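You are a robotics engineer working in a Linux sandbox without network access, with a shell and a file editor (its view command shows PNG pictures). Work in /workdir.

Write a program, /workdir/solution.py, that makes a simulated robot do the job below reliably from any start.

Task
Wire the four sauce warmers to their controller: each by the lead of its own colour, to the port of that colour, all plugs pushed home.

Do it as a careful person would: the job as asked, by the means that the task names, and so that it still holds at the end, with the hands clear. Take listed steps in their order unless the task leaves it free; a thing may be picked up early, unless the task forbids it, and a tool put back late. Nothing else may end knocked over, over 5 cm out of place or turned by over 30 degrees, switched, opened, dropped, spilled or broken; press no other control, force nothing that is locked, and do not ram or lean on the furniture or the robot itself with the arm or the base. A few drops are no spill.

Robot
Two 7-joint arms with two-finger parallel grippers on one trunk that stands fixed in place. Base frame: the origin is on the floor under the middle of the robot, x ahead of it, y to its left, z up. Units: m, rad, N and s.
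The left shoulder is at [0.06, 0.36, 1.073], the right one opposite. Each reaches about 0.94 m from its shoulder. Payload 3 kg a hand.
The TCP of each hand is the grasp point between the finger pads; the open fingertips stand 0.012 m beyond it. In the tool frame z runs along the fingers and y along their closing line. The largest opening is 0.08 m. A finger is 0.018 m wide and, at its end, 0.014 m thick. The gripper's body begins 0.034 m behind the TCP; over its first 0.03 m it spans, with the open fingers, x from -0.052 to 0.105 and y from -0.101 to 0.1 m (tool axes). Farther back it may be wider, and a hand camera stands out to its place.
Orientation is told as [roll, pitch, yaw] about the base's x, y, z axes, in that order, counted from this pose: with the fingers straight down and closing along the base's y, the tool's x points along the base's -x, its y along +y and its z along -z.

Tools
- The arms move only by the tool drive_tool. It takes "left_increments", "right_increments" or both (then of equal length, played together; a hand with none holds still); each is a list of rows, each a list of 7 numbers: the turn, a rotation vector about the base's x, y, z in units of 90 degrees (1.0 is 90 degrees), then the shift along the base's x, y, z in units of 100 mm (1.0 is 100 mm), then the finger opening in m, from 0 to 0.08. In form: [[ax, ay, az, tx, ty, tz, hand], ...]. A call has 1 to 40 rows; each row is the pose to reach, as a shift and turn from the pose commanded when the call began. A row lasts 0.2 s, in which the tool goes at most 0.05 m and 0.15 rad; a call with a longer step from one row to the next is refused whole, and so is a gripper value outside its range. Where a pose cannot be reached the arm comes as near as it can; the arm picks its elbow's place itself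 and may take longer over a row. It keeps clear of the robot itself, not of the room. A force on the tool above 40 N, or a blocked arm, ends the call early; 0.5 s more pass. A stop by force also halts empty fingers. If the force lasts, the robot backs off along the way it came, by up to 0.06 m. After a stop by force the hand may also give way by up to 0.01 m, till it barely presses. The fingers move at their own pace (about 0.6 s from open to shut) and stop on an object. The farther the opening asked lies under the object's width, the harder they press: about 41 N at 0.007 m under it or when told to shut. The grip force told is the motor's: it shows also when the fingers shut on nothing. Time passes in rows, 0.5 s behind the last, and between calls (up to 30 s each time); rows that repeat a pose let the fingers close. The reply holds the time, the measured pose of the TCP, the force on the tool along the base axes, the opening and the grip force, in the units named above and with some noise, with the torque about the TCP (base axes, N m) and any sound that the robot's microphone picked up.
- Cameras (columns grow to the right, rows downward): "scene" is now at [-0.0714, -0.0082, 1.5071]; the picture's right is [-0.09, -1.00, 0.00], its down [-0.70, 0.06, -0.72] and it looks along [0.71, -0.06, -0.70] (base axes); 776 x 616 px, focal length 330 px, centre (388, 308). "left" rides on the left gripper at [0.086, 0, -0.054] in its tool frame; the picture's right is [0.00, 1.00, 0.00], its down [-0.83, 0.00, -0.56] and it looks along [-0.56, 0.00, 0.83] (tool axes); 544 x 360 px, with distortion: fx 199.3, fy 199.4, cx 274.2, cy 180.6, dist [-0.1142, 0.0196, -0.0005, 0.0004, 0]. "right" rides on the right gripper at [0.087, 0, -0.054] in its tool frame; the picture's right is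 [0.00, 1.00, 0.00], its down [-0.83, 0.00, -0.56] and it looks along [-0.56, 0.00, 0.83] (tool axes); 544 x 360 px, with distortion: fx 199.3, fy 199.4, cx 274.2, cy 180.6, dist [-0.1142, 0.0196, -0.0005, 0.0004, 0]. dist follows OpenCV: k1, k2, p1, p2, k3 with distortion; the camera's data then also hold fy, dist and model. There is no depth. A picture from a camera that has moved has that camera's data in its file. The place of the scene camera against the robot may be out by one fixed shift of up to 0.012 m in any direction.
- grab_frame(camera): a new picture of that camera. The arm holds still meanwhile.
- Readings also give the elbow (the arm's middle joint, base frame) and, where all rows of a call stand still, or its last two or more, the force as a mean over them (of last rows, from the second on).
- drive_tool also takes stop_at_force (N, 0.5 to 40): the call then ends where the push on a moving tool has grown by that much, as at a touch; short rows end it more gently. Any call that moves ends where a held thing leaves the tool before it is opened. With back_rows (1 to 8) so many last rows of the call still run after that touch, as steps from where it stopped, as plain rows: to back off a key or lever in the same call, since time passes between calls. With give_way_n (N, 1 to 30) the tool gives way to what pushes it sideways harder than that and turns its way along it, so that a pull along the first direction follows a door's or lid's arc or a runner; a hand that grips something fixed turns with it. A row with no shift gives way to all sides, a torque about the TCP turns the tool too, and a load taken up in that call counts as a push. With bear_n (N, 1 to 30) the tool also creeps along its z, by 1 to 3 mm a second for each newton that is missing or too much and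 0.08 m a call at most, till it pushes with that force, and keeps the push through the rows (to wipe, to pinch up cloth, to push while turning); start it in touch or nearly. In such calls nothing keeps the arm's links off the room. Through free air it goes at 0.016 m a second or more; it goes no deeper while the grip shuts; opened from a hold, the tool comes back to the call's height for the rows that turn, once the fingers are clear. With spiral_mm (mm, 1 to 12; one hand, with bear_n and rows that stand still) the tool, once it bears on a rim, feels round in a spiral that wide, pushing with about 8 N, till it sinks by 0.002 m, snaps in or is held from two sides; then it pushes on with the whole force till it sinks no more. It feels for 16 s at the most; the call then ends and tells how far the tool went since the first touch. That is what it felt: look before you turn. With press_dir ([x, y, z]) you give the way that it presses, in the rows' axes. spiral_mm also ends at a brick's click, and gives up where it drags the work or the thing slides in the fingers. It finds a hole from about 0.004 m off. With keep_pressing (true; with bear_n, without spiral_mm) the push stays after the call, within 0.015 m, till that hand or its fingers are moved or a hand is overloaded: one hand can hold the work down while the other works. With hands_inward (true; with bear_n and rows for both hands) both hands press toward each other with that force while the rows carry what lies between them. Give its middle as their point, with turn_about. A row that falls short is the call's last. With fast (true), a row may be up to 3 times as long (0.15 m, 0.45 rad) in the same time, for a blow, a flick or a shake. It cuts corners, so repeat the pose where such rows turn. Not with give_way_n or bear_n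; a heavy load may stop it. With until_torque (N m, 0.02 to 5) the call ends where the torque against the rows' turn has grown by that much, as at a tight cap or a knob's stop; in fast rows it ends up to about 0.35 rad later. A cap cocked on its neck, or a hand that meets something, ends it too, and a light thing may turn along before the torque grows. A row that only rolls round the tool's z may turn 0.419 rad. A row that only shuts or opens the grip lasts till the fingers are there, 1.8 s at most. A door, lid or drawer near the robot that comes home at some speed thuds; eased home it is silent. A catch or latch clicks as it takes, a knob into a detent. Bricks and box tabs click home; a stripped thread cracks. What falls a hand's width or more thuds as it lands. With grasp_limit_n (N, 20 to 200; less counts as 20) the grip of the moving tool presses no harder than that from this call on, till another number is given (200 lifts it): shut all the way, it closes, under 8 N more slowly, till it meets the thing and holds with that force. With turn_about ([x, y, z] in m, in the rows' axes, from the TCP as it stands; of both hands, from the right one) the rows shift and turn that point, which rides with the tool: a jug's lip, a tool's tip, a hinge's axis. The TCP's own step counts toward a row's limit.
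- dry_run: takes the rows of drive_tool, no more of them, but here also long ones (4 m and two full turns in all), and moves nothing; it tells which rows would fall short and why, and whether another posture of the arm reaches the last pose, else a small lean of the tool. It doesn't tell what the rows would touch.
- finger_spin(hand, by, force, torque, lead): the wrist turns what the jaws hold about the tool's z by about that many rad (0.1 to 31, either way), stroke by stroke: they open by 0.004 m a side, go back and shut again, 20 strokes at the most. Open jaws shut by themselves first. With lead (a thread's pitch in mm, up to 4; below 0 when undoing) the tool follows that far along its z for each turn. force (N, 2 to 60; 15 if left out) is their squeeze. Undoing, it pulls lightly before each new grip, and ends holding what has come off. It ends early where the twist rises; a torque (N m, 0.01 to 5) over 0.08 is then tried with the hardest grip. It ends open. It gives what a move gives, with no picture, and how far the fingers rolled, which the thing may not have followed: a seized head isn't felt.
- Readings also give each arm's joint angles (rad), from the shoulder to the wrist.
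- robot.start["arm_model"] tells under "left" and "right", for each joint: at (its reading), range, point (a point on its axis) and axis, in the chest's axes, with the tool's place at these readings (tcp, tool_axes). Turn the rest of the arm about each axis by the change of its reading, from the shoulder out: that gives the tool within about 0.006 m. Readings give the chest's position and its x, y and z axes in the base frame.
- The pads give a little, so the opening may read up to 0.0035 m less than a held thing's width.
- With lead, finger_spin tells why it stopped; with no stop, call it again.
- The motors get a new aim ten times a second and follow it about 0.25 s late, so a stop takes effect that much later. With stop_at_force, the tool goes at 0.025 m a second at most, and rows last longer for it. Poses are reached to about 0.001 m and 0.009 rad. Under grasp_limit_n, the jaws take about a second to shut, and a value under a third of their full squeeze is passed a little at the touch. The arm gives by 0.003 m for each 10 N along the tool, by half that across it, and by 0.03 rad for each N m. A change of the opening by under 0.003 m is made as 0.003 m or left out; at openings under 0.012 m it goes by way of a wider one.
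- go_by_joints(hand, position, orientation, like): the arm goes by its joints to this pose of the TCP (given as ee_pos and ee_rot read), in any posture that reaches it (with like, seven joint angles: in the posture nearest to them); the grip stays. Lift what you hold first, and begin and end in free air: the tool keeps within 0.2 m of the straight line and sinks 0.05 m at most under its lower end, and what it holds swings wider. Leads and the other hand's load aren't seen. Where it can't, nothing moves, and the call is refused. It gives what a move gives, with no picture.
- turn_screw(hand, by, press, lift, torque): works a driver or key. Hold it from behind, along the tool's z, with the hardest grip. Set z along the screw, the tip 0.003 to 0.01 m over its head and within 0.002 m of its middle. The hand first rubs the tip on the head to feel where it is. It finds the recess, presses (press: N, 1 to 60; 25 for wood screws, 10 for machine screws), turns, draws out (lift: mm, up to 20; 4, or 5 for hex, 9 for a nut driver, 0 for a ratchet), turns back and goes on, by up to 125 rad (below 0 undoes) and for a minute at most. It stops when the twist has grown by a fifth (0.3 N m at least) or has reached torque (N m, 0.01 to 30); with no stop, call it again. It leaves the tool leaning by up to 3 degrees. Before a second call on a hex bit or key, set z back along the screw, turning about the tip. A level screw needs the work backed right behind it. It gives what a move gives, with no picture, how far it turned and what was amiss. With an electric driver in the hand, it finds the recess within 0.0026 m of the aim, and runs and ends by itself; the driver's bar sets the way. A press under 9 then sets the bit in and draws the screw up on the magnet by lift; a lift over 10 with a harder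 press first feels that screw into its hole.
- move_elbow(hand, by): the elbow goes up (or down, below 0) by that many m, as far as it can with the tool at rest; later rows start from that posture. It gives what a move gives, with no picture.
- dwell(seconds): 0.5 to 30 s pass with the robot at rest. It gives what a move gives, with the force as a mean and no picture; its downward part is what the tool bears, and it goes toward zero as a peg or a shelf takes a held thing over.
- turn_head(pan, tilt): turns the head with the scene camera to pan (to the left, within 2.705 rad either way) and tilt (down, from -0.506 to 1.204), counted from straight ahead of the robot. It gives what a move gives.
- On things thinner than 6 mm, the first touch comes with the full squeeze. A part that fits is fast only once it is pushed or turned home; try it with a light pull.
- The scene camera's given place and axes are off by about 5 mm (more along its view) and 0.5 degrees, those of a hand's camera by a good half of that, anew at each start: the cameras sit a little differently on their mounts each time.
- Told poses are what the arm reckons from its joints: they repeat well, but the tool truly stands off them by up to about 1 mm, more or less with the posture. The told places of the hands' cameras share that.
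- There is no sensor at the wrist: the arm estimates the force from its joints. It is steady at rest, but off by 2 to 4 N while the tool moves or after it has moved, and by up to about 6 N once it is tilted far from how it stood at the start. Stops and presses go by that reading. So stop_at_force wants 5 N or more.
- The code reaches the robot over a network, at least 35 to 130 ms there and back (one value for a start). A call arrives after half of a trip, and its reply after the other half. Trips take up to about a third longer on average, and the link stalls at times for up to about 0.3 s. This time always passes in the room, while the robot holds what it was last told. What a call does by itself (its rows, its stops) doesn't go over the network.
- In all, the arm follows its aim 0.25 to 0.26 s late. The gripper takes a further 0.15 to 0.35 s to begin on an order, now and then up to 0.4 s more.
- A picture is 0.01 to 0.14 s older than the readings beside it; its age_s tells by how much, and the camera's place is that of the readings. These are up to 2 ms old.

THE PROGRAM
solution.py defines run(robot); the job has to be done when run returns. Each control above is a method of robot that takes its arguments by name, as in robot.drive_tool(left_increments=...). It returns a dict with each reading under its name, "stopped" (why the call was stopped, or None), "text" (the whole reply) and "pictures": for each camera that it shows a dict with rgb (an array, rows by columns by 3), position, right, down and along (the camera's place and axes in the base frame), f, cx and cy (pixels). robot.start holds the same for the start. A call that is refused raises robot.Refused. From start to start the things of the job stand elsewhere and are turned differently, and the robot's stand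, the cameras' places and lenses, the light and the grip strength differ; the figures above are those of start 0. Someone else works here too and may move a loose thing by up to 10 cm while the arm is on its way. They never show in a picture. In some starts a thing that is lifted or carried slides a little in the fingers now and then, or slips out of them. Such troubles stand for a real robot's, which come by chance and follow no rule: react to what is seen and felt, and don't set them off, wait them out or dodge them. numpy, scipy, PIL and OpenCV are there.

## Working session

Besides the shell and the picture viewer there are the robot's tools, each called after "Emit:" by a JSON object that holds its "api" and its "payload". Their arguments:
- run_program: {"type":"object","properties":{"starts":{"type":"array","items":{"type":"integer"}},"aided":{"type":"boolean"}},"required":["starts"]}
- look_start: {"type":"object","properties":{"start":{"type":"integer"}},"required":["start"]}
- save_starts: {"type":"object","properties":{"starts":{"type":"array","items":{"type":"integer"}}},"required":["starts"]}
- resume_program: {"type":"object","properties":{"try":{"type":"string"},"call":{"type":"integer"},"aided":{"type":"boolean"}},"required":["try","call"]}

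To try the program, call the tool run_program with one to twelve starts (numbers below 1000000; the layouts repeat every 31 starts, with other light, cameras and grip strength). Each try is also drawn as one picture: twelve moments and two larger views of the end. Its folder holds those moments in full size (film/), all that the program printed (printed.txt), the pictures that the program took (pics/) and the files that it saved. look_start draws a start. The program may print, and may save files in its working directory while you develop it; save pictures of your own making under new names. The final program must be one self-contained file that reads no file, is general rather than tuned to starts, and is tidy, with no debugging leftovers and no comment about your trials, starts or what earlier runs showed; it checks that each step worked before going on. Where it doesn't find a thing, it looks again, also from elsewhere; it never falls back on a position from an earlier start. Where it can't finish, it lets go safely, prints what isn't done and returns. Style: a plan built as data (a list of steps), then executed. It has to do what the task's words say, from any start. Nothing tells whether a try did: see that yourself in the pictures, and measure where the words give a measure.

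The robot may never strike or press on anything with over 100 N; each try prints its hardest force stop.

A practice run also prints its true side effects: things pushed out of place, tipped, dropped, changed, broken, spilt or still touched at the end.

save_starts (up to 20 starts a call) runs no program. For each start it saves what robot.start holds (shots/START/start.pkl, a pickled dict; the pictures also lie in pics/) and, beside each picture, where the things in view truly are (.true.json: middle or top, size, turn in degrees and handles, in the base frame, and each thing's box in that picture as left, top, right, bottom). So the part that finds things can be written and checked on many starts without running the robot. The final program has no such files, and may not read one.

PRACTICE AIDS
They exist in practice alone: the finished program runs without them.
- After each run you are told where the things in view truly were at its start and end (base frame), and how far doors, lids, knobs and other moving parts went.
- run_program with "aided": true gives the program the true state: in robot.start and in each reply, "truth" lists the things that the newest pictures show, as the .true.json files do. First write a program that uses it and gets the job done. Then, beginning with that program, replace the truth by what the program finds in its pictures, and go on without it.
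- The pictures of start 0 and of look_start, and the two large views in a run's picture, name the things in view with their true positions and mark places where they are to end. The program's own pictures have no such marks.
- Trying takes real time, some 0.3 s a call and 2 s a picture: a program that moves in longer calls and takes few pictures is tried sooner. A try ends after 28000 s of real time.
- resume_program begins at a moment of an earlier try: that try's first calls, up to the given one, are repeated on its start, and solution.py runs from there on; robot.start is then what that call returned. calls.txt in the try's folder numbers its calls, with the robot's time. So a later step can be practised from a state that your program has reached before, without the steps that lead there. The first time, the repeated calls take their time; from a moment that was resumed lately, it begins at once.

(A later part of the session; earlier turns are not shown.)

```bash
cd /workdir; cat dev/p6_job.py
```

```text
# ---------------------------------------------------------------- the job

class Job:
    """The robot's skills. Each checks what it did and raises Trouble if it went wrong."""

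    def __init__(self, robot):
        self.arms = [Arm(robot, hand) for hand in HANDS]
        self.bench = Bench()
        self.tries = collections.Counter()      # of each means, since a plug was last picked up
        self.cleared = collections.Counter()    # tries at moving plugs out of the way of each socket
        self.relaid = collections.Counter()     # times that each socket's plug was laid down for a better hold
        self.pressed = collections.Counter()    # tries at pressing each socket's plug home
        self.watched = None                     # the point last looked at closely
        self.surveyed = False                   # nothing was touched since the last survey

    # -------- getting about

    def overhead(self, pose):
        return pose.at_height(max(pose.position[2], self.bench.table_z + TRAVEL_HEIGHT))

    def rise(self, arm):
        """Go straight up, clear of the boxes."""
        top = self.overhead(arm.pose)
        if top.position[2] > arm.pose.position[2] + 0.01:
            arm.haul(top) if arm.hold else arm.go(top, 0.025)

    def cross(self, arm, goal, opening=None):
        """Go with an empty hand to over a pose, above the boxes' heads."""
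        self.rise(arm)
        if opening is not None:
            arm.asked_opening = opening
        arm.go(self.overhead(goal))

    def travel(self, arm, goal, opening=None):
        """The same, with the other arm out of the way."""
        self.stand_clear(arm)
        self.cross(arm, goal, opening)

    def carry_to(self, arm, goal):
        """Bring the held plug over a pose, low down and round the fronts of the boxes."""
        bench, goal = self.bench, arm.unwound(goal)
        for back in np.arange(0.0, 0.2, 0.02):
            track = np.linspace(arm.pose.position, goal.shifted(-back).position, 20)[3:-2]
            track[:, 2] = bench.table_z
            if bench.from_boxes(track).min() > 0.015:
                break
        for corner in [goal.shifted(-back), goal] if back else [goal]:
            for height in CARRY_HEIGHTS:
                first, last = (pose.at_height(bench.table_z + height) for pose in (arm.pose, corner))
                if bench.room(first.steps_to(last, 0.015), 2 * PLUG_HALF_WIDTH) > 0.009:
                    break
            note('carry', height, back)
            arm.haul(first)
            arm.haul(last)

    def descend(self, arm, goal):
        if np.linalg.norm(goal.position - arm.pose.position) > 0.003 and arm.feel(goal) > 0.004:
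            raise Trouble(f"the {arm.hand} hand met something on its way down")

    def park(self, arm):
        rest = Pose(self.bench.at_height((0.47, 0.42 * arm.side), 0.27), 0.0, 0.0)
        if np.linalg.norm(arm.pose.position - rest.position) > 0.02:
            self.cross(arm, rest)
            arm.straighten()

    def stand_clear(self, working=None):
        for arm in self.arms:
            if arm is not working:
                self.park(arm)

    # -------- looking

    def overlook(self, arm, shift=(0.0, 0.0, 0.0)):
        """Bring a hand high over its half of the table."""
        place = self.bench.at_height((0.6, 0.2), 0.24) + shift
        self.cross(arm, Pose(place * [1, arm.side, 1], 0.0, 0.0), 0.08)

    def calibrate(self):
        """Learn each hand camera's colour cast and its true place on the tool."""
        for arm in self.arms:
            for shift in VANTAGE_SHIFTS:
                self.overlook(arm, shift)
                arm.go(replace(arm.pose, tilt=-0.3))
                views = [arm.look()]
                arm.grip(0.035)
                views.append(arm.look())
                mount = calibrate_mount(views)
                if mount is not None:
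                    arm.eye.mount = mount
                    break
            self.overlook(arm)
            arm.eye.cast = measure_cast(arm.look(), self.bench.table_z)

    def survey(self, colour=None):
        """Find the boxes and the loose plugs; looks from elsewhere while a box or a plug of the colour is missing."""
        bench, views = self.bench, []

        def complete():
            return colour is None or len(bench.plugs_of(colour)) == bench.loose_count(colour)

        if self.surveyed and colour and complete():
            return
        self.watched = None
        for round_, shift in enumerate(VANTAGE_SHIFTS):
            for arm in sorted(self.arms, key=lambda arm: abs(arm.pose.position[1])):
                self.overlook(arm, shift)
                views.append(arm.look())
            for name in (CONTROLLER, *COLOURS):
                bench.update_box(name, views[-2:], (0.6, 1.05, -0.65, 0.65), 0.005)
            if len(bench.boxes) > len(COLOURS):
                bench.edge = bench.edge or find_table_edge(views, bench.table_z)
                bench.update_plugs(views)
                self.surveyed = True
                if round_ > 0 or complete():
                    return
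        raise Trouble("not all the boxes were found")

    def feel_table(self):
        """Measure the table's height with a light touch on a bare spot."""
        bench = self.bench
        middle = Plug(None, bench.boxes[CONTROLLER].origin - [0.12, 0, 0], 0.0)
        for place in bench.free_places(middle, lambda place: place.yaw == 0):
            pose = Pose(bench.at_height(place.origin, 0.0), 0.0)
            if bench.room([pose.shifted(up=0.014)], 0.0) > 0.015:
                arm = max(self.arms, key=lambda arm: arm.spare_reach(pose))
                self.travel(arm, pose, 0.0)
                arm.touch(pose, 0.025)
                bench.table_z = np.clip(carry(arm.pose.place, finger_points(0.0))[:, 2].min(),
                                        BENCH_HEIGHT - 0.012, BENCH_HEIGHT + 0.012)
                self.surveyed = False
                return

    def look_closely(self, point):
        """Look straight down on the things round a point, unless that was just done."""
        if self.watched is None or np.linalg.norm(point - self.watched) > 0.06:
            pose = self.overhead(Pose(point, 0.0, 0.0).shifted(0.03))
            arm = max(self.arms, key=lambda arm: arm.spare_reach(pose))
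            self.travel(arm, arm.within_reach(pose), 0.08)
            self.bench.update_near(arm.look(), point)
            self.watched = point

    def look_under_edge(self, colour):
        """Where a plug of this colour hangs in front of the table; None if none does."""
        bench, views = self.bench, []
        for arm in self.arms:
            poses = [Pose(bench.at_edge(y * arm.side), 0.0, 0.0).shifted(-0.17, up=0.03) for y in (0.1, 0.3)]
            self.travel(arm, poses[0], 0.08)
            for pose in poses:
                arm.go(pose)
                views.append(arm.look())
            arm.go(poses[0])
        rough = find_hanging(views, colour, bench.at_edge(0.0) - [0.01, 0.0, 0.2], [0.06, 0.65, 0.2], 0.005)
        return None if rough is None else find_hanging(views, colour, rough, [0.01] * 3, 0.001)

    def inspect(self, socket):
        """Look at a socket from near by and note whether its plug is home."""
        bench = self.bench
        for _ in range(3):
            plug = bench.plug_at(socket)
            pose = Pose(bench.at_height(plug.origin, 0.125), plug.yaw, 0.1).shifted(-0.03)
            if bench.room([pose], 0.08) < 0.02:
                pose = self.overhead(pose)
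            arm = min(self.serving(socket), key=lambda arm: np.linalg.norm(arm.pose.position - pose.position))
            self.travel(arm, pose, 0.08)
            self.descend(arm, pose)
            view = arm.look()
            if bench.update_box(socket.box, [view], around(plug.origin, 0.13)):
                gap = measure_seat([view], bench.boxes[socket.box], socket.colour)
                note('seat', socket, gap, socket in bench.felt_home)
                allowed = 0.0055 if socket in bench.felt_home else 0.0025
                (bench.filled.discard if gap is None else bench.filled.add)(socket)
                (bench.home.add if gap is not None and gap < allowed else bench.home.discard)(socket)
                return
            self.survey()
        raise Trouble(f"{socket} isn't in sight")

    # -------- taking hold

    def cheapest(self, options, preferred=(), bias=1.0):
        """Of (cost, pose, detail) options the best that an arm can reach, as (cost, arm, pose, detail)."""
        ranked = [(cost + bias * (arm not in preferred) + 10 * max(0.0, 0.03 - arm.spare_reach(pose)), arm, pose, detail)
                  for (cost, pose, detail), arm in itertools.product(options, self.arms)
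                  if min(arm.spare_reach(pose), arm.spare_reach(self.overhead(pose))) > 0.003]
        out_of_reach = set()
        for option in sorted(ranked, key=lambda option: option[0]):
            _, arm, pose, _ = option
            posture = arm, round(wrap(pose.yaw) / 0.5), pose.tilt
            if posture not in out_of_reach:
                self.stand_clear(arm)
                if arm.can_follow([self.overhead(pose), pose]):
                    return option
                out_of_reach.add(posture)
        return None

    def take(self, plug, takers, bias=1.0):
        """Pick up a plug and return the arm. One that can't be had yet is worked into the open instead."""
        bench, tries = self.bench, self.tries
        self.look_closely(plug.origin)
        near = [other for other in bench.loose
                if other.colour == plug.colour and np.linalg.norm(other.origin - plug.origin) < 0.025]
        if not near:
            raise Trouble(f"the {plug.colour} plug isn't where it seemed to be")
        plug = near[0]
        penalties = {kind: 2.0 * tries[kind] for kind in ("direct", "sliding")}
        options = [(cost, grasp.pose(plug), grasp) for cost, grasp in bench.grasps_for(plug, penalties)]
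        choice = self.cheapest(options, takers, bias)
        note('take', plug, *((choice[0], choice[1].hand, choice[3]) if choice else ()))
        if choice and choice[0] < 3.8 + 2 * tries["towing"] + 2 * tries["raking"]:
            _, arm, _, grasp = choice
            tries[grasp.kind] += 1
            self.pick_up(arm, plug, grasp)
            tries.clear()
            return arm
        tries["direct"] = tries["sliding"] = 0
        if bench.from_boxes(plug.origin) < 0.07 and tries["raking"] <= tries["towing"]:
            tries["raking"] += 1
            self.rake(plug)
        else:
            tries["towing"] += 1
            self.draw_out(bench.trace(plug), plug.origin, PLUG_TAIL)
        return None

    def pick_up(self, arm, plug, grasp):
        """Take a plug by the sides of its body."""
        bench = self.bench
        hover = grasp.pose(plug).shifted(up=0.04)
        self.travel(arm, hover, grasp.opening)
        self.descend(arm, hover)
        seen, agreeing = fit_plug([bench.views[-1], arm.look()], plug, [0.003, 0.003, 0.002, 0.15, 0.08])
        note('hover', seen, agreeing)
        if agreeing < 0.4 or np.linalg.norm((seen.origin - plug.origin)[:2]) > 0.006:
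            raise Trouble(f"the {plug.colour} plug isn't where it was")
        raised = max(0.0, seen.origin[2] - bench.table_z - PLUG_HALF_WIDTH - 0.0015)
        plug = replace(seen, origin=bench.at_height(seen.origin, PLUG_HALF_WIDTH + raised))
        entry = grasp.entry_pose(plug)
        arm.haul(entry.shifted(up=0.04)) if grasp.entry else arm.go(entry.shifted(up=0.025), 0.01)
        if arm.feel(entry, enough=0.006) > 0.006:
            raise Trouble(f"the fingers met something beside the {plug.colour} plug")
        if grasp.entry:
            arm.feel(grasp.pose(plug).at_height(arm.pose.position[2] + 0.0005))
        self.shut_on(arm, plug, grasp)
        offset = turned("ZX", [arm.pose.yaw, arm.pose.roll]).T @ (plug.origin - arm.pose.position)
        arm.hold = Hold(plug.colour, offset * [1, 0, 1], grasp.tilt, grasp.backward, sure=not grasp.entry)
        note('hold', arm.hold.offset * 1000, arm.opening)
        bench.loose = bench.others(plug)
        bench.views = [view.without([plug_corners(plug)]) for view in bench.views]
        if grasp.entry:
            arm.haul(entry.at_height(arm.pose.position[2] + 0.003))

    def shut_on(self, arm, plug, grasp):
        """Shut the fingers on a plug. If it stands on an edge, they lean over to get at its sides."""
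        arm.grip(0.0)
        for roll in (0.35, -0.35):
            leaning = replace(grasp, roll=roll).pose(plug)
            if (0.0135 < arm.opening < 0.018 and abs(roll - grasp.roll) > 0.2
                    and self.bench.room([leaning], grasp.opening) > 0.001):
                note('on edge', arm.opening, roll)
                arm.grip(grasp.opening)
                arm.feel(leaning)
                arm.grip(0.0)
        if not 0.0105 < arm.opening < 0.0135:
            note('opening', arm.opening)
            arm.grip(grasp.opening)
            raise Trouble(f"the fingers didn't shut on the {plug.colour} plug")

    def put_down(self, arm, takers, course=(), margin=0.03, suits=lambda place: True):
        """Lay the held plug on a free place off a lead's course, a margin within the reach of a taker."""
        bench, hold = self.bench, arm.hold

        def in_reach(place):
            return (suits(place) and arm.spare_reach(hold.pose(place)) > 0.01
                    and max(taker.spare_reach(Grasp().pose(place)) for taker in takers) > margin)

        for place in bench.free_places(hold.plug(arm.pose), in_reach, course):
            pose = hold.pose(place)
            if (bench.room([pose, Grasp().pose(place)], FINGER_GAP) > 0.008
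                    and bench.room_from_loose([pose, Grasp().pose(place)], FINGER_GAP, place) > 0.005):
                note('put', place, bench.exposure(place, course), bench.clutter(place))
                self.carry_to(arm, pose)
                if arm.feel(pose, 6.0, 0.006) > 0.015:
                    raise Trouble(f"the {hold.colour} plug didn't get down to the table")
                return self.let_go(arm)
        raise Trouble(f"there is no free place for the {hold.colour} plug")

    def let_go(self, arm):
        arm.grip(FINGER_GAP)
        arm.hold = None
        arm.go(arm.pose.shifted(up=0.03), 0.01)

    def draw_out(self, spots, end, beyond):
        """Pinch a lead at one of its spots and tow it just over the table, so that its plug comes into the open.

        The spots lead back to the end, where the plug lies or the lead gets out of sight;
        beyond is the length of lead from the first spot on.
        """
        bench = self.bench
        choice = self.cheapest(bench.pinches_for(spots))
        if choice is None:
            raise Trouble("there is no room to pinch the lead")
        _, arm, pinch, index = choice
        lifted = pinch.shifted(up=TOW_HEIGHT)
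        goals = bench.tow_goals(lifted, end, beyond + TRACE_STEP * index, spots[0].colour)
< truncated lines 305-402 >
...o(arm.pose.shifted(0.004), 0.01)

    # -------- plugging in

    def serving(self, socket):
        """The arms that reach a socket."""
        pose = plain_hold(socket.colour).pose(self.bench.plug_at(socket))
        arms = sorted(self.arms, key=lambda arm: -arm.spare_reach(pose))
        return arms[:1] + [arm for arm in arms[1:] if arm.spare_reach(pose) > 0.015]

    def fits(self, arm, socket):
        """Whether the arm can plug in as it holds the plug now."""
        hold = arm.hold
        if hold.backward or not hold.sure or arm not in self.serving(socket):
            return False
        room, roll, _ = self.bench.approach_for(socket, hold)
        best_room, best_roll, _ = self.bench.approach_for(socket, plain_hold(hold.colour))
        return (room > min(0.002, best_room - 0.002) and abs(roll) < abs(best_roll) + 0.25
                and arm.spare_reach(hold.pose(self.bench.plug_at(socket), roll)) > 0.005)

    def line_up(self, arm, socket):
        """Bring the held plug in front of a socket, measuring both on the way. Returns the roll."""
        bench = self.bench
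        for _ in range(4):
            room, roll, gap = bench.approach_for(socket, arm.hold)
            if room < -0.004:
                raise Trouble(f"there is no room for the hand at {socket}")
            aim = bench.plug_at(socket, gap)
            pose = arm.hold.pose(aim, roll).shifted(up=0.055)
            self.carry_to(arm, pose)
            self.descend(arm, pose)
            view = arm.look().without([plug_corners(arm.hold.plug(arm.pose))])
            if not bench.update_box(socket.box, [view]):
                note('box not seen from 55')
                self.rise(arm)
                bench.update_box(socket.box, [arm.look()], around(bench.boxes[socket.box].origin, 0.13))
            elif np.linalg.norm(bench.plug_at(socket, gap).origin - aim.origin) < 0.008:
                bench.update_boxes_near(view, aim.origin)
                self.descend(arm, arm.hold.pose(bench.plug_at(socket, gap), roll))
                self.check_hold(arm)
                return roll
        raise Trouble(f"{socket} isn't in sight")

    def check_hold(self, arm):
        """See how the plug sits in the fingers now."""
        hold = arm.hold
        slip = measure_slip(arm.look(), hold)
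        note('slip', slip, arm.opening)
        if slip is None or abs(slip) > 0.006 or arm.opening < 0.009:
            raise Trouble(f"the {hold.colour} plug isn't properly in the fingers")
        arm.hold = replace(hold, offset=hold.offset + UP * (slip - np.clip(slip / 2, -0.0007, 0.0007)))

    def twists(self, arm, hold, socket):
        """How far the hand has room to roll about the plug in a socket, one way and the other."""
        def has_room(angle):
            pose = hold.pose(self.bench.plug_at(socket), arm.pose.roll + angle)
            return self.bench.room([pose], 2 * PLUG_HALF_WIDTH, socket) > 0.0 and arm.spare_reach(pose) > 0.0

        low, high = (max([angles[0], *itertools.takewhile(has_room, angles)], key=abs)
                     for angles in np.outer([-TWIST, TWIST], np.arange(1, 9) / 8))
        low = max(low, min(-TWIST / 2, high - TWIST))
        return low, min(high, low + TWIST)

    def push(self, arm, hold, socket, depth, firmly):
        """Work a plug into a socket from a depth, giving way sideways. Tells whether the pin went in.

        Twisted to and fro, the pin slides in under less force than would shift the box.
        """
        axes = turned("z", self.bench.plug_at(socket).yaw)
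        start, idle = arm.pose.position - depth * axes[:, 0], arm.force
        twists = self.twists(arm, hold, socket)
        note('   twists', np.array(twists) * 100)
        force, stalls, since_snap = np.zeros(3), 0, 0
        self.bench.felt_home.discard(socket)
        for _ in range(24):
            at_rim = depth < 0.002
            wanted = 8.0 if at_rim and not firmly else 11.0 + 2 * stalls
            shift = axes @ [np.clip((wanted + force[0]) / STIFFNESS, 0.0, 0.002),
                            *(force[1:] - np.clip(force[1:], -2.5, 2.5)) / (2 * STIFFNESS)]
            pressing = force[0] < -4 or not at_rim
            reply = arm.twist(hold, shift, twists) if pressing else arm.nudge(shift)
            progress = (arm.pose.position - start) @ axes[:, 0] - depth
            depth, force = depth + progress, (arm.force - idle) @ axes
            stalls = stalls + 1 if pressing and progress < 0.0004 else 0
            since_snap += "snap" in reply["text"] or since_snap > 0
            note('   push %.1f' % (depth * 1000), force, 'snap' if 'snap' in reply["text"] else '', '%.1f' % (1000 * (arm.pose.position - start)[2]))
            if reply["stopped"] or since_snap > 2 or stalls > (1 if at_rim else 3) or depth > PIN_LENGTH + 0.007:
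                break
        if since_snap:
            self.bench.felt_home.add(socket)
        if not reply["stopped"]:
            arm.nudge(axes[:, 0] * min(force[0], 0.0) / STIFFNESS)
        return depth > 0.002 or since_snap > 0

    def plug_in(self, arm, socket):
        """Push the held plug home, trying a little higher and lower if it meets the rim."""
        bench = self.bench
        roll = self.line_up(arm, socket)
        aim = bench.plug_at(socket, PIN_LENGTH + 0.003)
        for up, firmly in ((0.0, False), (-0.003, False), (0.003, False), (0.0, True), (-0.006, False), (0.006, False)):
            pose = arm.hold.pose(aim, roll).shifted(up=up)
            arm.go(pose.shifted(-0.002).at_height(arm.pose.position[2]), 0.004)
            arm.go(pose, 0.003)
            depth = (arm.pose.position - pose.position) @ heading(aim.yaw) - 0.003
            note('probe', up, turned('z', -aim.yaw) @ (arm.pose.position - pose.position) * 1000)
            if self.push(arm, arm.hold, socket, depth, firmly):
                self.let_go(arm)
                bench.filled.add(socket)
                return self.inspect(socket)
        arm.go(arm.pose.shifted(-0.008), 0.004)
        raise Trouble(f"the plug doesn't go into {socket}")

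    def press_home(self, socket):
        """Take hold of a plug that stands out of its socket, and push it in."""
        bench, arm, hold = self.bench, self.serving(socket)[0], plain_hold(socket.colour)
        self.pressed[socket] += 1
        _, roll, _ = bench.approach_for(socket, hold)
        pose = hold.pose(bench.plug_at(socket, 0.005), roll)
        self.travel(arm, pose, FINGER_GAP)
        self.descend(arm, pose)
        arm.grip(0.0)
        if arm.opening > 0.009:
            self.push(arm, hold, socket, PIN_LENGTH - 0.005, True)
        self.let_go(arm)
        self.inspect(socket)

    # -------- deciding what to do next

    def fetch(self, socket):
        """Do one thing that brings a plug of its colour nearer to a socket."""
        bench = self.bench
        self.survey(socket.colour)
        for rough in bench.plugs_for(socket):
            self.look_closely(rough.origin)
            if bench.plugs_for(socket):
                break
        else:
            return self.retrieve(socket)
        plug, *others = bench.plugs_for(socket)
        if self.tries["towing"] % 3 == 2:       # this plug is hard to get at
            self.tries["towing"] += 1
            if not others:
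                return self.uncover(socket)
            plug = others[0]
        blockers = [other for other in bench.others(plug)
                    if bench.from_edge(other.origin) > -0.005 and bench.in_the_way(socket, plug, other)]
        note('fetch', socket, plug, *others, '| way', *blockers)
        if blockers and self.cleared[socket] < 4 and not self.tries["towing"]:
            self.cleared[socket] += 1
            takers = self.serving(socket.partner) if blockers[0].colour == socket.colour else self.arms
            if arm := self.take(blockers[0], self.arms):
                self.put_down(arm, takers, bench.course(socket, plug),
                              suits=lambda place: not bench.in_the_way(socket, plug, place))
            return
        arm = self.take(plug, self.serving(socket))
        if arm and self.fits(arm, socket):
            self.plug_in(arm, socket)
        elif arm:
            self.relaid[socket] += 1
            self.put_down(arm, self.serving(socket), margin=0.03 * min(self.relaid[socket], 3))

    def retrieve(self, socket):
        """Get a plug back that is out of sight: it may hang over the table's edge."""
        bench = self.bench
        point = self.look_under_edge(socket.colour)
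        note('hanging', Plug(socket.colour, point, 0) if point is not None else None)
        arm = None if point is None else self.take_hanging(socket.colour, point)
        if arm is None:
            return self.uncover(socket)
        anchor = bench.plug_at(socket.partner).origin
        self.put_down(arm, self.serving(socket), suits=lambda place: (
            socket.partner not in bench.filled or 0.18 < np.linalg.norm(place.origin - anchor) < 0.4))

    def uncover(self, socket):
        """Follow a lead from its seated plug, and draw the other one out by it."""
        bench = self.bench

        def trace():
            spots = bench.trace(bench.plug_at(socket.partner), LEAD_LENGTH - 0.03)
            spots = itertools.takewhile(lambda spot: bench.from_edge(spot.origin) > 0, spots)
            return [replace(spot, yaw=wrap(spot.yaw + math.pi)) for spot in spots][::-1]

        if socket.partner in bench.filled and len(trace()) > 10:
            self.look_closely(trace()[10].origin)
            if (spots := trace()) and (self.tries["towing"] or not bench.plugs_for(socket)):
                return self.draw_out(spots, spots[0].origin, LEAD_LENGTH + PLUG_TAIL - TRACE_STEP * len(spots))
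        if not bench.plugs_for(socket):
            raise Trouble(f"found no loose {socket.colour} plug")

    def recover(self):
        """Free the hands after trouble."""
        for arm in self.arms:
            if arm.hold and arm.opening > 0.009:
                with contextlib.suppress(Trouble):
                    self.put_down(arm, self.arms)
            if arm.hold and arm.opening > 0.009:
                with contextlib.suppress(Trouble):
                    arm.feel(arm.pose.at_height(self.bench.table_z + 0.016), 6.0)
            if arm.hold:
                self.let_go(arm)

    @contextlib.contextmanager
    def attempt(self):
        """One try at something; after trouble the hands are freed for the next."""
        try:
            yield
        except Trouble as trouble:
            note('TROUBLE', trouble)
            self.recover()
        finally:
            self.surveyed = False

    # -------- the steps of the plan

    def set_aside(self, colour):
        """Get a lead out to the nearer end of the table, so that the others aren't laid over it."""
        bench = self.bench
        self.survey(colour)
        arm = max(self.arms, key=lambda arm: arm.side * bench.lead_middle(colour))
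        for _ in range(5):
            self.survey(colour)
            inner = [plug for plug in bench.plugs_of(colour) if arm.side * bench.from_middle(plug.origin) < ASIDE]
            note('set aside', arm.hand, *bench.plugs_of(colour))
            if not inner:
                return
            with self.attempt():
                plug = min(inner, key=lambda plug: bench.from_edge(plug.origin))
                taker = self.take(plug, [arm])
                if taker is arm:
                    self.hoist(arm, bench.at_place(0.11, bench.from_middle(plug.origin) + 0.2 * arm.side))
                    self.lay_aside(arm)
                elif taker:
                    self.put_down(taker, [arm])

    def free_lead(self, colour):
        """If a lead runs under a warmer, draw it out with one hand while the other tips the warmer back."""
        bench, draws = self.bench, 0
        for _ in range(5):
            self.survey(colour)
            warmer, hidden = bench.standing_on(colour)
            note('pinned', warmer, hidden)
            if warmer is None or draws == 2:
                return
            pusher, puller = sorted(self.arms, key=lambda arm: -arm.side * bench.from_middle(warmer.origin))
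            with self.attempt():
                plug = min(bench.plugs_of(colour), key=lambda plug: bench.from_edge(plug.origin))
                taker = self.take(plug, [puller], 2.5)
                if taker is puller:
                    draws += 1
                    way = puller.side * np.clip(hidden + 0.06, 0.12, 0.36)
                    goal = bench.at_place(0.12, bench.from_middle(plug.origin) + way, TRAVEL_HEIGHT)
                    puller.haul(puller.pose.shifted(up=0.04))
                    with self.tipping(pusher, warmer):
                        puller.haul(replace(puller.pose, position=goal))
                    self.put_down(puller, self.arms, suits=lambda place: pusher.side * bench.from_middle(place.origin) > 0.03)
                elif taker:
                    self.put_down(taker, [puller])

    def wire(self, colour):
        self.survey(colour)
        for socket in self.bench.sockets_for(colour):
            self.connect(socket)

    def connect(self, socket):
        """Get a plug of its colour home in a socket."""
        bench = self.bench
        self.tries.clear()
        for _ in range(12):
            if socket in bench.home or socket in bench.filled and self.pressed[socket] >= 3:
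                break
            with self.attempt():
                self.press_home(socket) if socket in bench.filled else self.fetch(socket)
        if socket not in bench.home:
            raise Trouble(f"no plug is home in {socket}")


def wiring_plan(job):
    """The steps. The leads of the warmers on the left wait at the table's ends while the others are wired;
    on each side the inner warmer comes first. At last each socket is checked once more."""
    bench = job.bench
    place = {colour: bench.from_middle(bench.boxes[colour].origin) for colour in COLOURS}
    colours = sorted(COLOURS, key=lambda colour: (place[colour] > 0, abs(place[colour])))
    sockets = [Socket(box, colour) for colour in colours for box in (CONTROLLER, colour)]
    return ([(job.set_aside, colour) for colour in colours if place[colour] > 0]
            + [(job.free_lead, colour) for colour in colours if place[colour] <= 0]
            + [(job.wire, colour) for colour in colours]
            + [(action, socket) for socket in sockets for action in (job.inspect, job.connect)])


def execute(plan):
    for action, *arguments in plan:
        try:
            note('STEP', action.__name__, *arguments)
            action(*arguments)
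        except Trouble as trouble:
            print("Trouble:", trouble)


def run(robot):
    job = Job(robot)
    execute([(job.calibrate,), (job.survey,), (job.feel_table,)])
    note('table', job.bench.table_z)
    execute(wiring_plan(job))
    execute([(job.stand_clear,)])
    print("home:", len(job.bench.home))
```

```bash
cd /workdir; sed -n 300,405p dev/p6_job.py; cat dev/build.sh; cat dev/x_log.py dev/x_tail.py dev/e_free.py dev/e_res.py
```

```text
        if choice is None:
            raise Trouble("there is no room to pinch the lead")
        _, arm, pinch, index = choice
        lifted = pinch.shifted(up=TOW_HEIGHT)
        goals = bench.tow_goals(lifted, end, beyond + TRACE_STEP * index, spots[0].colour)
        goal = next((goal for goal in goals if arm.spare_reach(goal) > 0.01), None)
        note('tow', choice[0], arm.hand, pinch, index, goal)
        if goal is None:
            raise Trouble(f"there is no room to draw the {spots[0].colour} lead out")
        self.travel(arm, pinch, FINGER_GAP)
        if not arm.touch(pinch, 0.005):
            raise Trouble("the fingers met something beside the lead")
        arm.nudge(0.0007 * UP)
        arm.grip(0.0)
        note('pinched', arm.opening, arm.pose.position * 1000)
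        try:
            if not 0.001 < arm.opening < 0.0045:
                raise Trouble("the fingers didn't shut on the lead")
            arm.haul(lifted)
            arm.haul(goal)
            arm.feel(goal.at_height(pinch.position[2] + 0.004))
        finally:
            self.let_go(arm)

    def take_hanging(self, colour, point):
        """Reach for a plug that hangs in front of the table, and bring it up. Returns the arm, if one gets there."""
        arms = sorted(self.arms, key=lambda arm: -arm.side * point[1])
        for arm, turn in itertools.product(arms, REACHING_TURNS):
            way = self.bench.way_under_edge(Pose(point, -turn * arm.side, REACHING_TILT))
            self.stand_clear()
            if way and arm.can_follow([self.overhead(way[0]), *way]):
                break
        else:
            return None
        note('reach', arm.hand, *way)
        self.travel(arm, way[0], 0.06)
        try:
            for pose in way:
                arm.go(pose, 0.02)
            arm.grip(0.0)
            note('caught', arm.opening)
            if arm.opening < 0.009:
                arm.grip(0.06)
                raise Trouble(f"the fingers missed the hanging {colour} plug")
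            arm.hold = Hold(colour, -FINGERTIP * UP, 0.0, backward=True, sure=False)
        finally:
            for pose in [*way[-3::-1], replace(way[0], tilt=0.0)]:
                arm.go(pose, 0.02)
        return arm

    def hoist(self, arm, point):
        """Peel the held lead off the table and lift it over a point till it hangs free of the others."""
        top = arm.within_reach(replace(arm.pose, position=self.bench.at_height(point, HOIST_HEIGHT), roll=0.0))
        for pose in (self.overhead(arm.pose), top.at_height(self.bench.table_z + 0.6 * LEAD_LENGTH), top):
            arm.haul(pose)
        arm.shake()
        note('hoisted', arm.pose, arm.force)

    def lay_aside(self, arm):
        """Lower a hanging lead onto the arm's end of the table, in a bend with both plugs outward."""
        bench, side = self.bench, arm.side
        first, *others = [Pose(bench.at_place(inward, side * outward, height), side * yaw)
                          for inward, outward, height, yaw in WAITING_COURSE]
        arm.haul(arm.within_reach(first.at_height(arm.pose.position[2])))
        for pose in [first, *others]:
            arm.go(arm.within_reach(pose), 0.015)
        self.put_down(arm, [arm], suits=lambda place: side * place.yaw > 1.2)

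    @contextlib.contextmanager
    def tipping(self, arm, warmer):
        """Lean a warmer back on its rear feet by a push under the rim of its pot; then let it down again."""
        (radius, top), _ = POT
        front = Pose(self.bench.at_height(warmer.origin, 0.0), warmer.yaw, 0.4)
        touching = front.shifted(POT_SETBACK - radius - 0.012, up=top + 0.002)
        pivot = front.shifted(REAR_FEET).position
        swing = Rotation.from_rotvec(TIPPING * leftward(warmer.yaw))
        leaning = Pose(pivot + swing.apply(touching.position - pivot), warmer.yaw, touching.tilt - TIPPING)
        self.cross(arm, touching.shifted(-0.012), 0.0)
        self.descend(arm, touching.shifted(-0.012))
        try:
            for pose in (touching, leaning):
                arm.go(pose, 0.003)
            note('tipped', arm.pose, arm.force)
            if arm.force @ heading(warmer.yaw) > -4:
                raise Trouble("the warmer doesn't lean on the fingers")
            yield
        finally:
            for pose in (touching, touching.shifted(-0.012)):
                arm.go(pose, 0.003)
            self.park(arm)

    def rake(self, plug):
        """Draw a plug a little toward the robot with shut fingers."""
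        pose = self.bench.rake_for(plug)
        arm = max(self.arms, key=lambda arm: arm.spare_reach(pose))
        note('rake', pose, self.bench.room([pose], 0.0))
        if self.bench.room([pose], 0.0) < 0:
            raise Trouble(f"there is no room behind the {plug.colour} plug")
        self.travel(arm, pose, 0.0)
        if arm.feel(pose, enough=0.006) > 0.006:
            raise Trouble(f"the fingers didn't get behind the {plug.colour} plug")
        arm.feel(arm.pose.shifted(-0.035), 10.0)
        arm.go(arm.pose.shifted(0.004), 0.01)

    # -------- plugging in

#!/bin/bash
cd /workdir/dev
P="p0_head.py p1_vision.py p2_plugs.py p3_space.py p4_arm.py p5_bench.py p6_job.py"
if [ "$1" = final ]; then cat $P | grep -v '^ *note(' > ../solution.py; else cat $P x_log.py x_tail.py $2 > ../solution.py; fi
cd ..; python3 -m py_compile solution.py; python3 -m pyflakes solution.py 2>/dev/null; wc -l solution.py


# ---- dev only
import pickle, time
_LOG = open('log.txt', 'a')
np.set_printoptions(precision=4, suppress=True, linewidth=200)
def log(*a): print(*a, file=_LOG, flush=True)
class Spy:
    def __init__(s, r): s.r = r; s.start = r.start; s.Refused = r.Refused; s.n = 0; s.calls = 0; s.truth = r.start.get('truth'); s.last = dict(r.start); s.tag = ''
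    def __getattr__(s, name):
        def call(**kw):
            t = time.time(); rep = getattr(s.r, name)(**kw); s.calls += 1
            s.truth = rep.get('truth', s.truth)
            if name == 'grab_frame':
                s.n += 1; pickle.dump({**s.last, **rep, 'cam': kw['camera']}, open(f'p{s.n:03d}_{s.tag}_{kw["camera"]}.pkl', 'wb'))
                log(f'  #{s.calls} pic {s.n} {kw["camera"]}')
            elif name == 'dry_run': log(f'  #{s.calls} dry', [(k, str(rep[k])[:150]) for k in rep if 'short' in k], '%.1fs' % (time.time() - t))
            else:
                s.last.update(rep)
                for h in HANDS:
                    if h + '_increments' in kw or kw.get('hand') == h:
                        extra = [l for l in rep['text'].split('\n') if 'joints allow' not in l and not l.startswith(('left_', 'right_', 'clock', 'chest', 'head', 'truth'))]
                        log(f"  #{s.calls} [{rep['clock']:.1f} {time.time()-t:.0f}s] {h[0]}{len(kw.get(h+'_increments',[]))}", rep[h+'_ee_pos'], rep[h+'_ee_rot'], 'F', rep[h+'_wrist_force'], 'op', rep[h+'_opening'], {k: v for k, v in kw.items() if 'incr' not in k} or '', rep['stopped'] or '', extra or '')
            return rep
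        return call
def tplugs(spy, c): return [np.array(t['centre']) for t in spy.truth or [] if t['name'] == c + ' plug']
MAX_TROUBLES, MAX_CLOCK = 7, 1800
class Abort(Exception): pass
def _fmt(a):
    if isinstance(a, Plug): return f"{a.colour}{np.round(a.origin*1000,1)} y{math.degrees(a.yaw):.0f} p{math.degrees(a.pitch):.1f}"
    if isinstance(a, Box): return f"{np.round(a.origin*1000,1)} y{math.degrees(a.yaw):.1f}"
    if isinstance(a, Pose): return f"P{np.round(a.position*1000)} y{math.degrees(a.yaw):.0f} t{a.tilt:.2f} r{a.roll:.2f}"
    if isinstance(a, Grasp): return f"G(a{a.along*1000:.0f} u{a.turn:.2f} t{a.tilt:.2f} r{a.roll:.2f} c{a.clearance*1000:.0f} e{a.entry*1000:.0f})"
    if isinstance(a, np.ndarray): return str(np.round(a, 1))
    if isinstance(a, float): return f"{a:.4f}"
    return str(a)
def note(*a):
    log(*map(_fmt, a), '@%d p%d' % (_SPY.calls, _SPY.n) if not a[0].startswith('  ') else '')
    if a[0] == 'TROUBLE':
        _SPY.troubles += 1
        if _SPY.troubles > MAX_TROUBLES: raise Abort('troubles')
    if a[0] in ('fetch', 'STEP') and _SPY.last['clock'] > MAX_CLOCK: raise Abort('clock')
    if _SPY.truth:
        for x in a:
            if isinstance(x, Plug) and x.origin[2] > .2 and a[0] in ('hover', 'hanging', 'hanging near'):
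                P = tplugs(_SPY, x.colour)
                if P: log('      err', np.round((x.origin - min(P, key=lambda p: np.linalg.norm(p - x.origin))) * 1000, 1)); break
_run = run
def run(robot):
    global _SPY
    _SPY = Spy(robot); _SPY.troubles = 0
    try: _run(_SPY)
    except Abort as e: print('abort', e)
    except Exception:
        import traceback; log(traceback.format_exc()); print(traceback.format_exc()[-400:])

def _run(spy):
    job = Job(spy)
    execute([(job.calibrate,), (job.survey,), (job.feel_table,)])
    _tipping = job.tipping
    @contextlib.contextmanager
    def tipping(arm, warmer):
        def tr(): log('T', [(t['centre'], t['yaw']) for t in spy.grab_frame(camera='scene')['truth'] if 'warmer' in t['name'] and np.linalg.norm(t['centre'] - warmer.origin) < 0.1])
        with _tipping(arm, warmer):
            tr(); yield
        tr()
    job.tipping = tipping
    execute(wiring_plan(job)); execute([(job.stand_clear,)]); print("home:", len(job.bench.home))

def resumed_job(spy):
    start = dict(spy.start); start['pictures'] = {}
    for h in HANDS:
        rep = spy.grab_frame(camera=h); pics = {**start['pictures'], **rep['pictures']}; start.update(rep); start['pictures'] = pics
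    spy.start = start; spy.last.update(start)
    job = Job(spy); b = job.bench
    for arm in job.arms: job.rise(arm)
    job.stand_clear(); job.calibrate(); job.survey(); job.surveyed = False
    T = [t for h in HANDS for t in spy.grab_frame(camera=h)['truth']]
    b.filled = {s for c in COLOURS for s in (Socket(CONTROLLER, c), Socket(c, c))
                if any(t['name'] == c + ' plug' and np.linalg.norm(t['centre'] - b.plug_at(s).origin) < 0.012 for t in T)}
    b.home = set(b.filled); b.felt_home = set(b.filled); log('filled', *map(str, b.filled))
    return job
```

```bash
cd /workdir; cat dev/p3_space.py dev/p4_arm.py
```

```text
# ---------------------------------------------------------------- room for the hand

@dataclass(frozen=True)
class Pose:
    """A pose of the tool. Tilt swings the fingers ahead; roll turns it about the heading."""
    position: np.ndarray
    yaw: float
    tilt: float = TILT
    roll: float = 0.0

    @property
    def place(self):
        return frame(turned("ZXY", [self.yaw, self.roll, -self.tilt]) @ FINGERS_DOWN, self.position)

    def shifted(self, ahead=0.0, left=0.0, up=0.0):
        shift = ahead * heading(self.yaw) + left * leftward(self.yaw) + up * UP
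        return replace(self, position=self.position + shift)

    def at_height(self, z):
        return self.shifted(up=z - self.position[2])

    def steps_to(self, goal, stride, turn=0.13):
        """Evenly spaced poses up to the goal."""
        first, last = (np.array([*pose.position, pose.yaw, pose.tilt, pose.roll]) for pose in (self, goal))
        change = last - first
        count = math.ceil(max(np.linalg.norm(change[:3]) / stride, np.linalg.norm(change[3:]) / turn, 1))
        return [Pose(state[:3], *state[3:]) for state in np.linspace(first, last, count + 1)[1:]]


def hand_points():
    """Points over the gripper's body, its camera and the wrist, in the tool frame."""
    points = [grid([0.075, 0.093, 0.11], [-0.02, 0.0, 0.02], [-0.04, -0.06, -0.08])]
    for y in np.linspace(-0.102, 0.102, 21):
        front = np.interp(abs(y), [0.018, 0.102], [-0.052, -0.021])
        back = np.interp(abs(y), [0.03, 0.102], [0.032, 0.021])
        points.append(grid(np.linspace(front, back, 5), [y], [-0.034]))
        points.append(grid([front, back], [y], [-0.055, -0.075, -0.1]))
    for angle in np.arange(12) * math.pi / 6:
        points.append(grid([0.05 * math.cos(angle)], [0.05 * math.sin(angle)], [-0.11, -0.14]))
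    return np.vstack(points)


HAND_POINTS = hand_points()


@functools.lru_cache(maxsize=64)
def finger_points(opening):
    """Points over both fingers, in the tool frame."""
    tips = grid([-0.009, 0.009], opening / 2 + np.array([0.0, 0.014]), [FINGERTIP, 0.006, 0.0, -0.01])
    roots = grid([-0.011, 0.011], [opening / 2 + 0.027], [-0.024])
    one = np.vstack([tips, roots])
    return np.vstack([one, one * [1, -1, 1]])


def hand_at(poses, opening):
    """Points over the whole hand at each of these poses, in the base frame."""
    points = np.vstack([HAND_POINTS, finger_points(opening)])
    return np.array([carry(pose.place, points) for pose in poses])


def outside_by(excess):
    """Distance from a solid, given how far points lie beyond each of its bounds."""
    return np.linalg.norm(np.maximum(excess, 0), axis=-1) + np.minimum(excess.max(-1), 0)


def distance_from_box(box, points):
    local = carry(np.linalg.inv(box.place), points) + SOCKET_HEIGHT * UP
    depth, width = WARMER_SIZE if box.is_warmer else CONTROLLER_SIZE
    half = np.array([depth, width, BASE_HEIGHT]) / 2
    distance = outside_by(np.abs(local - half * [1, 0, 1]) - half)
    if box.is_warmer:
        from_axis = np.hypot(local[..., 0] - POT_SETBACK, local[..., 1])
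        for radius, top in POT:
            distance = np.minimum(distance, outside_by(np.stack([from_axis - radius, local[..., 2] - top], -1)))
    return distance


def distance_from_plug(plug, points):
    local = carry(np.linalg.inv(plug.place), points)
    return outside_by(np.abs(local) - [PLUG_TIP, PLUG_HALF_WIDTH, PLUG_HALF_WIDTH])


def plug_corners(plug):
    """Corner points round a plug, in the base frame."""
    return carry(plug.place, grid([-PLUG_TAIL, PLUG_TIP], [-0.008, 0.008], [-0.008, 0.008]))


def plug_body(plug):
    """The corners of a plug's square body, with a margin for blur."""
    return carry(plug.place, grid([-0.016, 0.016], [-0.009, 0.009], [-0.0065, 0.0075]))


def box_outlines(box):
    """Corner points of each convex part of a box, in the base frame."""
    depth, width = WARMER_SIZE if box.is_warmer else CONTROLLER_SIZE
    parts = [grid([0, depth], [-width / 2, width / 2], [0.004, BASE_HEIGHT])]
    if box.is_warmer:
        (radius, top), _ = POT
        ring = [heading(angle) * (radius + 0.004) + [POT_SETBACK, 0, 0] for angle in np.arange(12) * math.pi / 6]
        parts.append(np.vstack([ring + BASE_HEIGHT * UP, ring + top * UP]))
    return [carry(box.place, part - SOCKET_HEIGHT * UP) for part in parts]


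def footprint(box):
    """Points over the middle of a box's base, in the base frame."""
    depth, width = WARMER_SIZE if box.is_warmer else CONTROLLER_SIZE
    return carry(box.place, grid(depth * np.linspace(0.1, 0.9, 5), width * np.linspace(-0.4, 0.4, 5), [0.0]))


def skirt(warmer):
    """Points where a lead would lie against the front and the sides of a warmer, in the base frame."""
    depth, half = WARMER_SIZE[0], WARMER_SIZE[1] / 2 + LEAD_RADIUS
    corners = np.array([[depth, -half, 0], [-LEAD_RADIUS, -half, 0], [-LEAD_RADIUS, half, 0], [depth, half, 0]])
    points = np.vstack([np.linspace(start, end, 120) for start, end in zip(corners, corners[1:])])
    return carry(warmer.place, points + (LEAD_RADIUS - SOCKET_HEIGHT) * UP)


@dataclass(frozen=True)
class Grasp:
    """A way to take a plug or a lead off the table."""
    along: float = 0.0          # where the fingers meet it, from its middle toward the pin
    turn: float = 0.0           # of the hand against it; it swings into line as the fingers shut
    tilt: float = TILT
    roll: float = 0.0
    clearance: float = 0.001    # of the fingertips over what it lies on
    entry: float = 0.0          # how far along from there they come down, to push a covering lead off

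    @property
    def kind(self):
        return "sliding" if self.entry else "direct"

    @property
    def opening(self):
        return FINGER_GAP * (1 + abs(math.tan(self.turn)))

    @property
    def backward(self):
        return math.cos(self.turn) < 0

    @property
    def reach(self):
        """How far beyond the TCP the plug's axis comes to lie."""
        place = Pose(np.zeros(3), 0.0, self.tilt, self.roll).place
        lowest = carry(place, finger_points(self.opening))[:, 2].min()
        return (self.clearance - PLUG_HALF_WIDTH - lowest) / -place[2, 2]

    def pose(self, plug):
        pose = Pose(plug.origin + self.along * heading(plug.yaw), plug.yaw + self.turn, self.tilt, self.roll)
        return replace(pose, position=pose.position - self.reach * pose.place[:3, 2])

    def entry_pose(self, plug):
        return replace(self, along=self.along + self.entry).pose(plug)


@dataclass(frozen=True)
class Hold:
    """How a plug sits in the fingers."""
    colour: str
    offset: np.ndarray          # of its middle from the TCP: ahead, left, up
    tilt: float                 # of the tool when the plug is level
    backward: bool = False      # the pin points at the camera
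    sure: bool = True           # the plug can't have moved since it was last seen

    def pose(self, plug, roll=0.0):
        """The pose that brings the held plug to where this one is."""
        yaw = plug.yaw + math.pi * self.backward
        return Pose(plug.origin - turned("ZX", [yaw, roll]) @ self.offset, yaw, self.tilt, roll)

    def plug(self, pose):
        """Where the held plug is at a pose of the hand."""
        origin = pose.position + turned("ZX", [pose.yaw, pose.roll]) @ self.offset
        return Plug(self.colour, origin, pose.yaw + math.pi * self.backward)


def plain_hold(colour):
    """The hold that the plain grasp gives."""
    return Hold(colour, Grasp().reach * np.array([math.sin(TILT), 0.0, -math.cos(TILT)]), TILT)


# ---------------------------------------------------------------- arms

class Trouble(Exception):
    """Something didn't go as planned; the robot has to look again."""


class Arm:
    """One arm with its gripper and its camera."""

    def __init__(self, robot, hand):
        self.robot, self.hand, self.side = robot, hand, SIDE[hand]
        self.eye = Eye(robot.start, hand)
        self.pose = Pose(np.zeros(3), 0.0)
        self.read(robot.start)
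        self.asked_opening = min(self.opening, 0.08)
        self.hold = None            # how it holds a plug, if it does
        self.rest_joints = None     # its posture when it first stood at rest

    def read(self, reply):
        tool = told_tool(reply, self.hand)
        yaw, roll, pitch = Rotation.from_matrix(tool[:3, :3] @ FINGERS_DOWN).as_euler("ZXY")
        self.pose = Pose(tool[:3, 3], self.pose.yaw + wrap(yaw - self.pose.yaw), -pitch, roll)
        self.opening = reply[self.hand + "_opening"]
        self.force = np.array(reply[self.hand + "_wrist_force"])
        self.joints = np.array(reply[self.hand + "_joint angles"])

    def unwound(self, pose):
        """The same pose, with the count of turns that suits the wrist."""
        middle = -0.87 * self.side
        return replace(pose, yaw=middle + wrap(pose.yaw - middle))

    def spare_reach(self, pose):
        """Roughly how much farther the arm could stretch at this pose; below zero it falls short."""
        if abs(self.unwound(pose).yaw + 0.87 * self.side) > 2.9:
            return -1.0
        along = pose.place[:3, 2]
        wrist = pose.position - 0.207 * along - SHOULDER * [1, self.side, 1]
        return 0.712 - math.hypot(wrist @ along, np.linalg.norm(np.cross(wrist, along)) - 0.088)

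    def within_reach(self, pose):
        """The pose, drawn toward the shoulder as far as it has to be."""
        inward = (SHOULDER * [1, self.side, 1] - pose.position) * [1, 1, 0]
        nearer = [replace(pose, position=pose.position + share * inward) for share in np.arange(0, 0.4, 0.01)]
        return next((pose for pose in nearer if self.spare_reach(pose) > 0.01), pose)

    def can_follow(self, corners):
        """Whether the arm could go through these poses from where it is."""
        try:
            reply = self.robot.dry_run(**self.rows(self.path(corners, 0.3, 0.8)))
        except self.robot.Refused:
            return False
        return f"{self.hand} hand would fall short" not in reply

    def path(self, corners, stride, turn=0.13):
        """Poses along straight legs from the present pose through these."""
        corners = [self.unwound(pose) for pose in corners]
        legs = zip([self.pose, *corners], corners)
        return [pose for start, goal in legs for pose in start.steps_to(goal, stride, turn)]

    def rows(self, poses):
        """The increments that lead from the present pose through these."""
        start = self.pose.place
        rows = []
        for pose in poses:
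            turn = Rotation.from_matrix(pose.place[:3, :3] @ start[:3, :3].T).as_rotvec() / (math.pi / 2)
            shift = (pose.position - self.pose.position) / 0.1
            rows.append([float(value) for value in (*turn, *shift, self.asked_opening)])
        return {self.hand + "_increments": rows}

    def drive(self, poses, **options):
        try:
            reply = self.robot.drive_tool(**self.rows(poses), **options)
        except self.robot.Refused as refusal:
            raise Trouble(f"a move of the {self.hand} arm was refused: {refusal}")
        self.read(reply)
        return reply

    def follow(self, goal, stride, **options):
        """Move straight to a pose. Returns why the arm was stopped, if it was."""
        goal = self.unwound(goal)
        while True:
            poses = self.path([goal], stride)
            batch = poses[:20]
            stopped = self.drive(batch, **options)["stopped"]
            if stopped:
                return stopped
            if np.linalg.norm(self.pose.position - batch[-1].position) > 0.008 or abs(self.pose.yaw - batch[-1].yaw) > 0.08:
                raise Trouble(f"the {self.hand} arm fell short")
            if len(batch) == len(poses):
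                return None

    def go(self, goal, stride=0.04):
        """Move through free air."""
        stopped = self.follow(goal, stride)
        if stopped:
            raise Trouble(f"the {self.hand} arm was stopped: {stopped}")

    def feel(self, goal, force=8.0, enough=0.001, stride=0.004):
        """Move gently toward a pose till something is touched. Returns how far off it still is.

        The force reading jumps at times, so a stop counts only if the hand gets no farther.
        """
        off = math.inf
        for _ in range(6):
            stopped = self.follow(goal, stride, stop_at_force=force)
            before, off = off, np.linalg.norm(goal.position - self.pose.position)
            if not stopped or off < enough or before - off < 0.002 or np.linalg.norm(self.force) > 10:
                break
        return off

    def touch(self, goal, doubt):
        """Go down till the table is touched; that may be short of the goal by up to the doubt."""
        return self.feel(goal.shifted(up=doubt), 6.0) < 0.003 and self.feel(goal, 6.0, doubt, 0.001) < doubt

    def haul(self, goal):
        """Move with a lead in tow, and slacken it if it catches on something."""
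        start = self.pose
        for _ in range(2):
            stopped = self.follow(goal, 0.02, stop_at_force=10.0)
            if self.hold and self.opening < 0.009:
                raise Trouble(f"the {self.hold.colour} plug slipped out of the fingers")
            if not stopped:
                return
            note('haul stop', self.force, self.opening)
            if np.linalg.norm(self.force) > 9:
                break
        self.go(self.pose.steps_to(start, 0.03, 0.3)[0], 0.02)
        raise Trouble(f"the {self.hand} hand or its lead is caught")

    def nudge(self, shift):
        """Shift the aim as it stands, and let the arm settle."""
        return self.drive([replace(self.pose, position=self.pose.position + shift)] * 2)

    def twist(self, hold, shift, angles):
        """Shift the aim likewise, while rolling to and fro about the held plug's axis."""
        plug, corners = hold.plug(self.pose), []
        strokes = round(2 * TWIST / np.ptp(angles))
        for count, angle in enumerate([*angles * strokes, 0.0]):
            pose = hold.pose(replace(plug, origin=plug.origin + shift * (1.0 if count else 0.5)), self.pose.roll + angle)
            corners += [replace(pose, tilt=self.pose.tilt)] * 2
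        return self.drive(self.path(corners, 0.01, 0.145))

    def shake(self):
        """Shake the hand from side to side, so that whatever clings to a hanging lead slides off."""
        self.drive([replace(self.pose, position=self.pose.position + [0.0, 0.05 * swing, 0.0])
                    for swing in (1, -1, 1, -1, 1, -1, 0, 0)], fast=True)

    def grip(self, opening):
        self.asked_opening = opening
        self.drive([self.pose] * 2)

    def straighten(self):
        """At the resting place, undo any drift of the arm's posture."""
        if self.rest_joints is None:
            self.rest_joints = self.joints
        elif np.abs(self.joints - self.rest_joints).max() > 0.6:
            note('straighten', self.joints, self.rest_joints)
            with contextlib.suppress(self.robot.Refused):
                self.read(self.robot.go_by_joints(hand=self.hand, position=self.pose.position.tolist(),
                                                  orientation=[0.0, 0.0, 0.0], like=self.rest_joints.tolist()))

    def look(self):
        picture = self.robot.grab_frame(camera=self.hand)["pictures"][self.hand]
        return View(picture, self.eye, self.opening)
```

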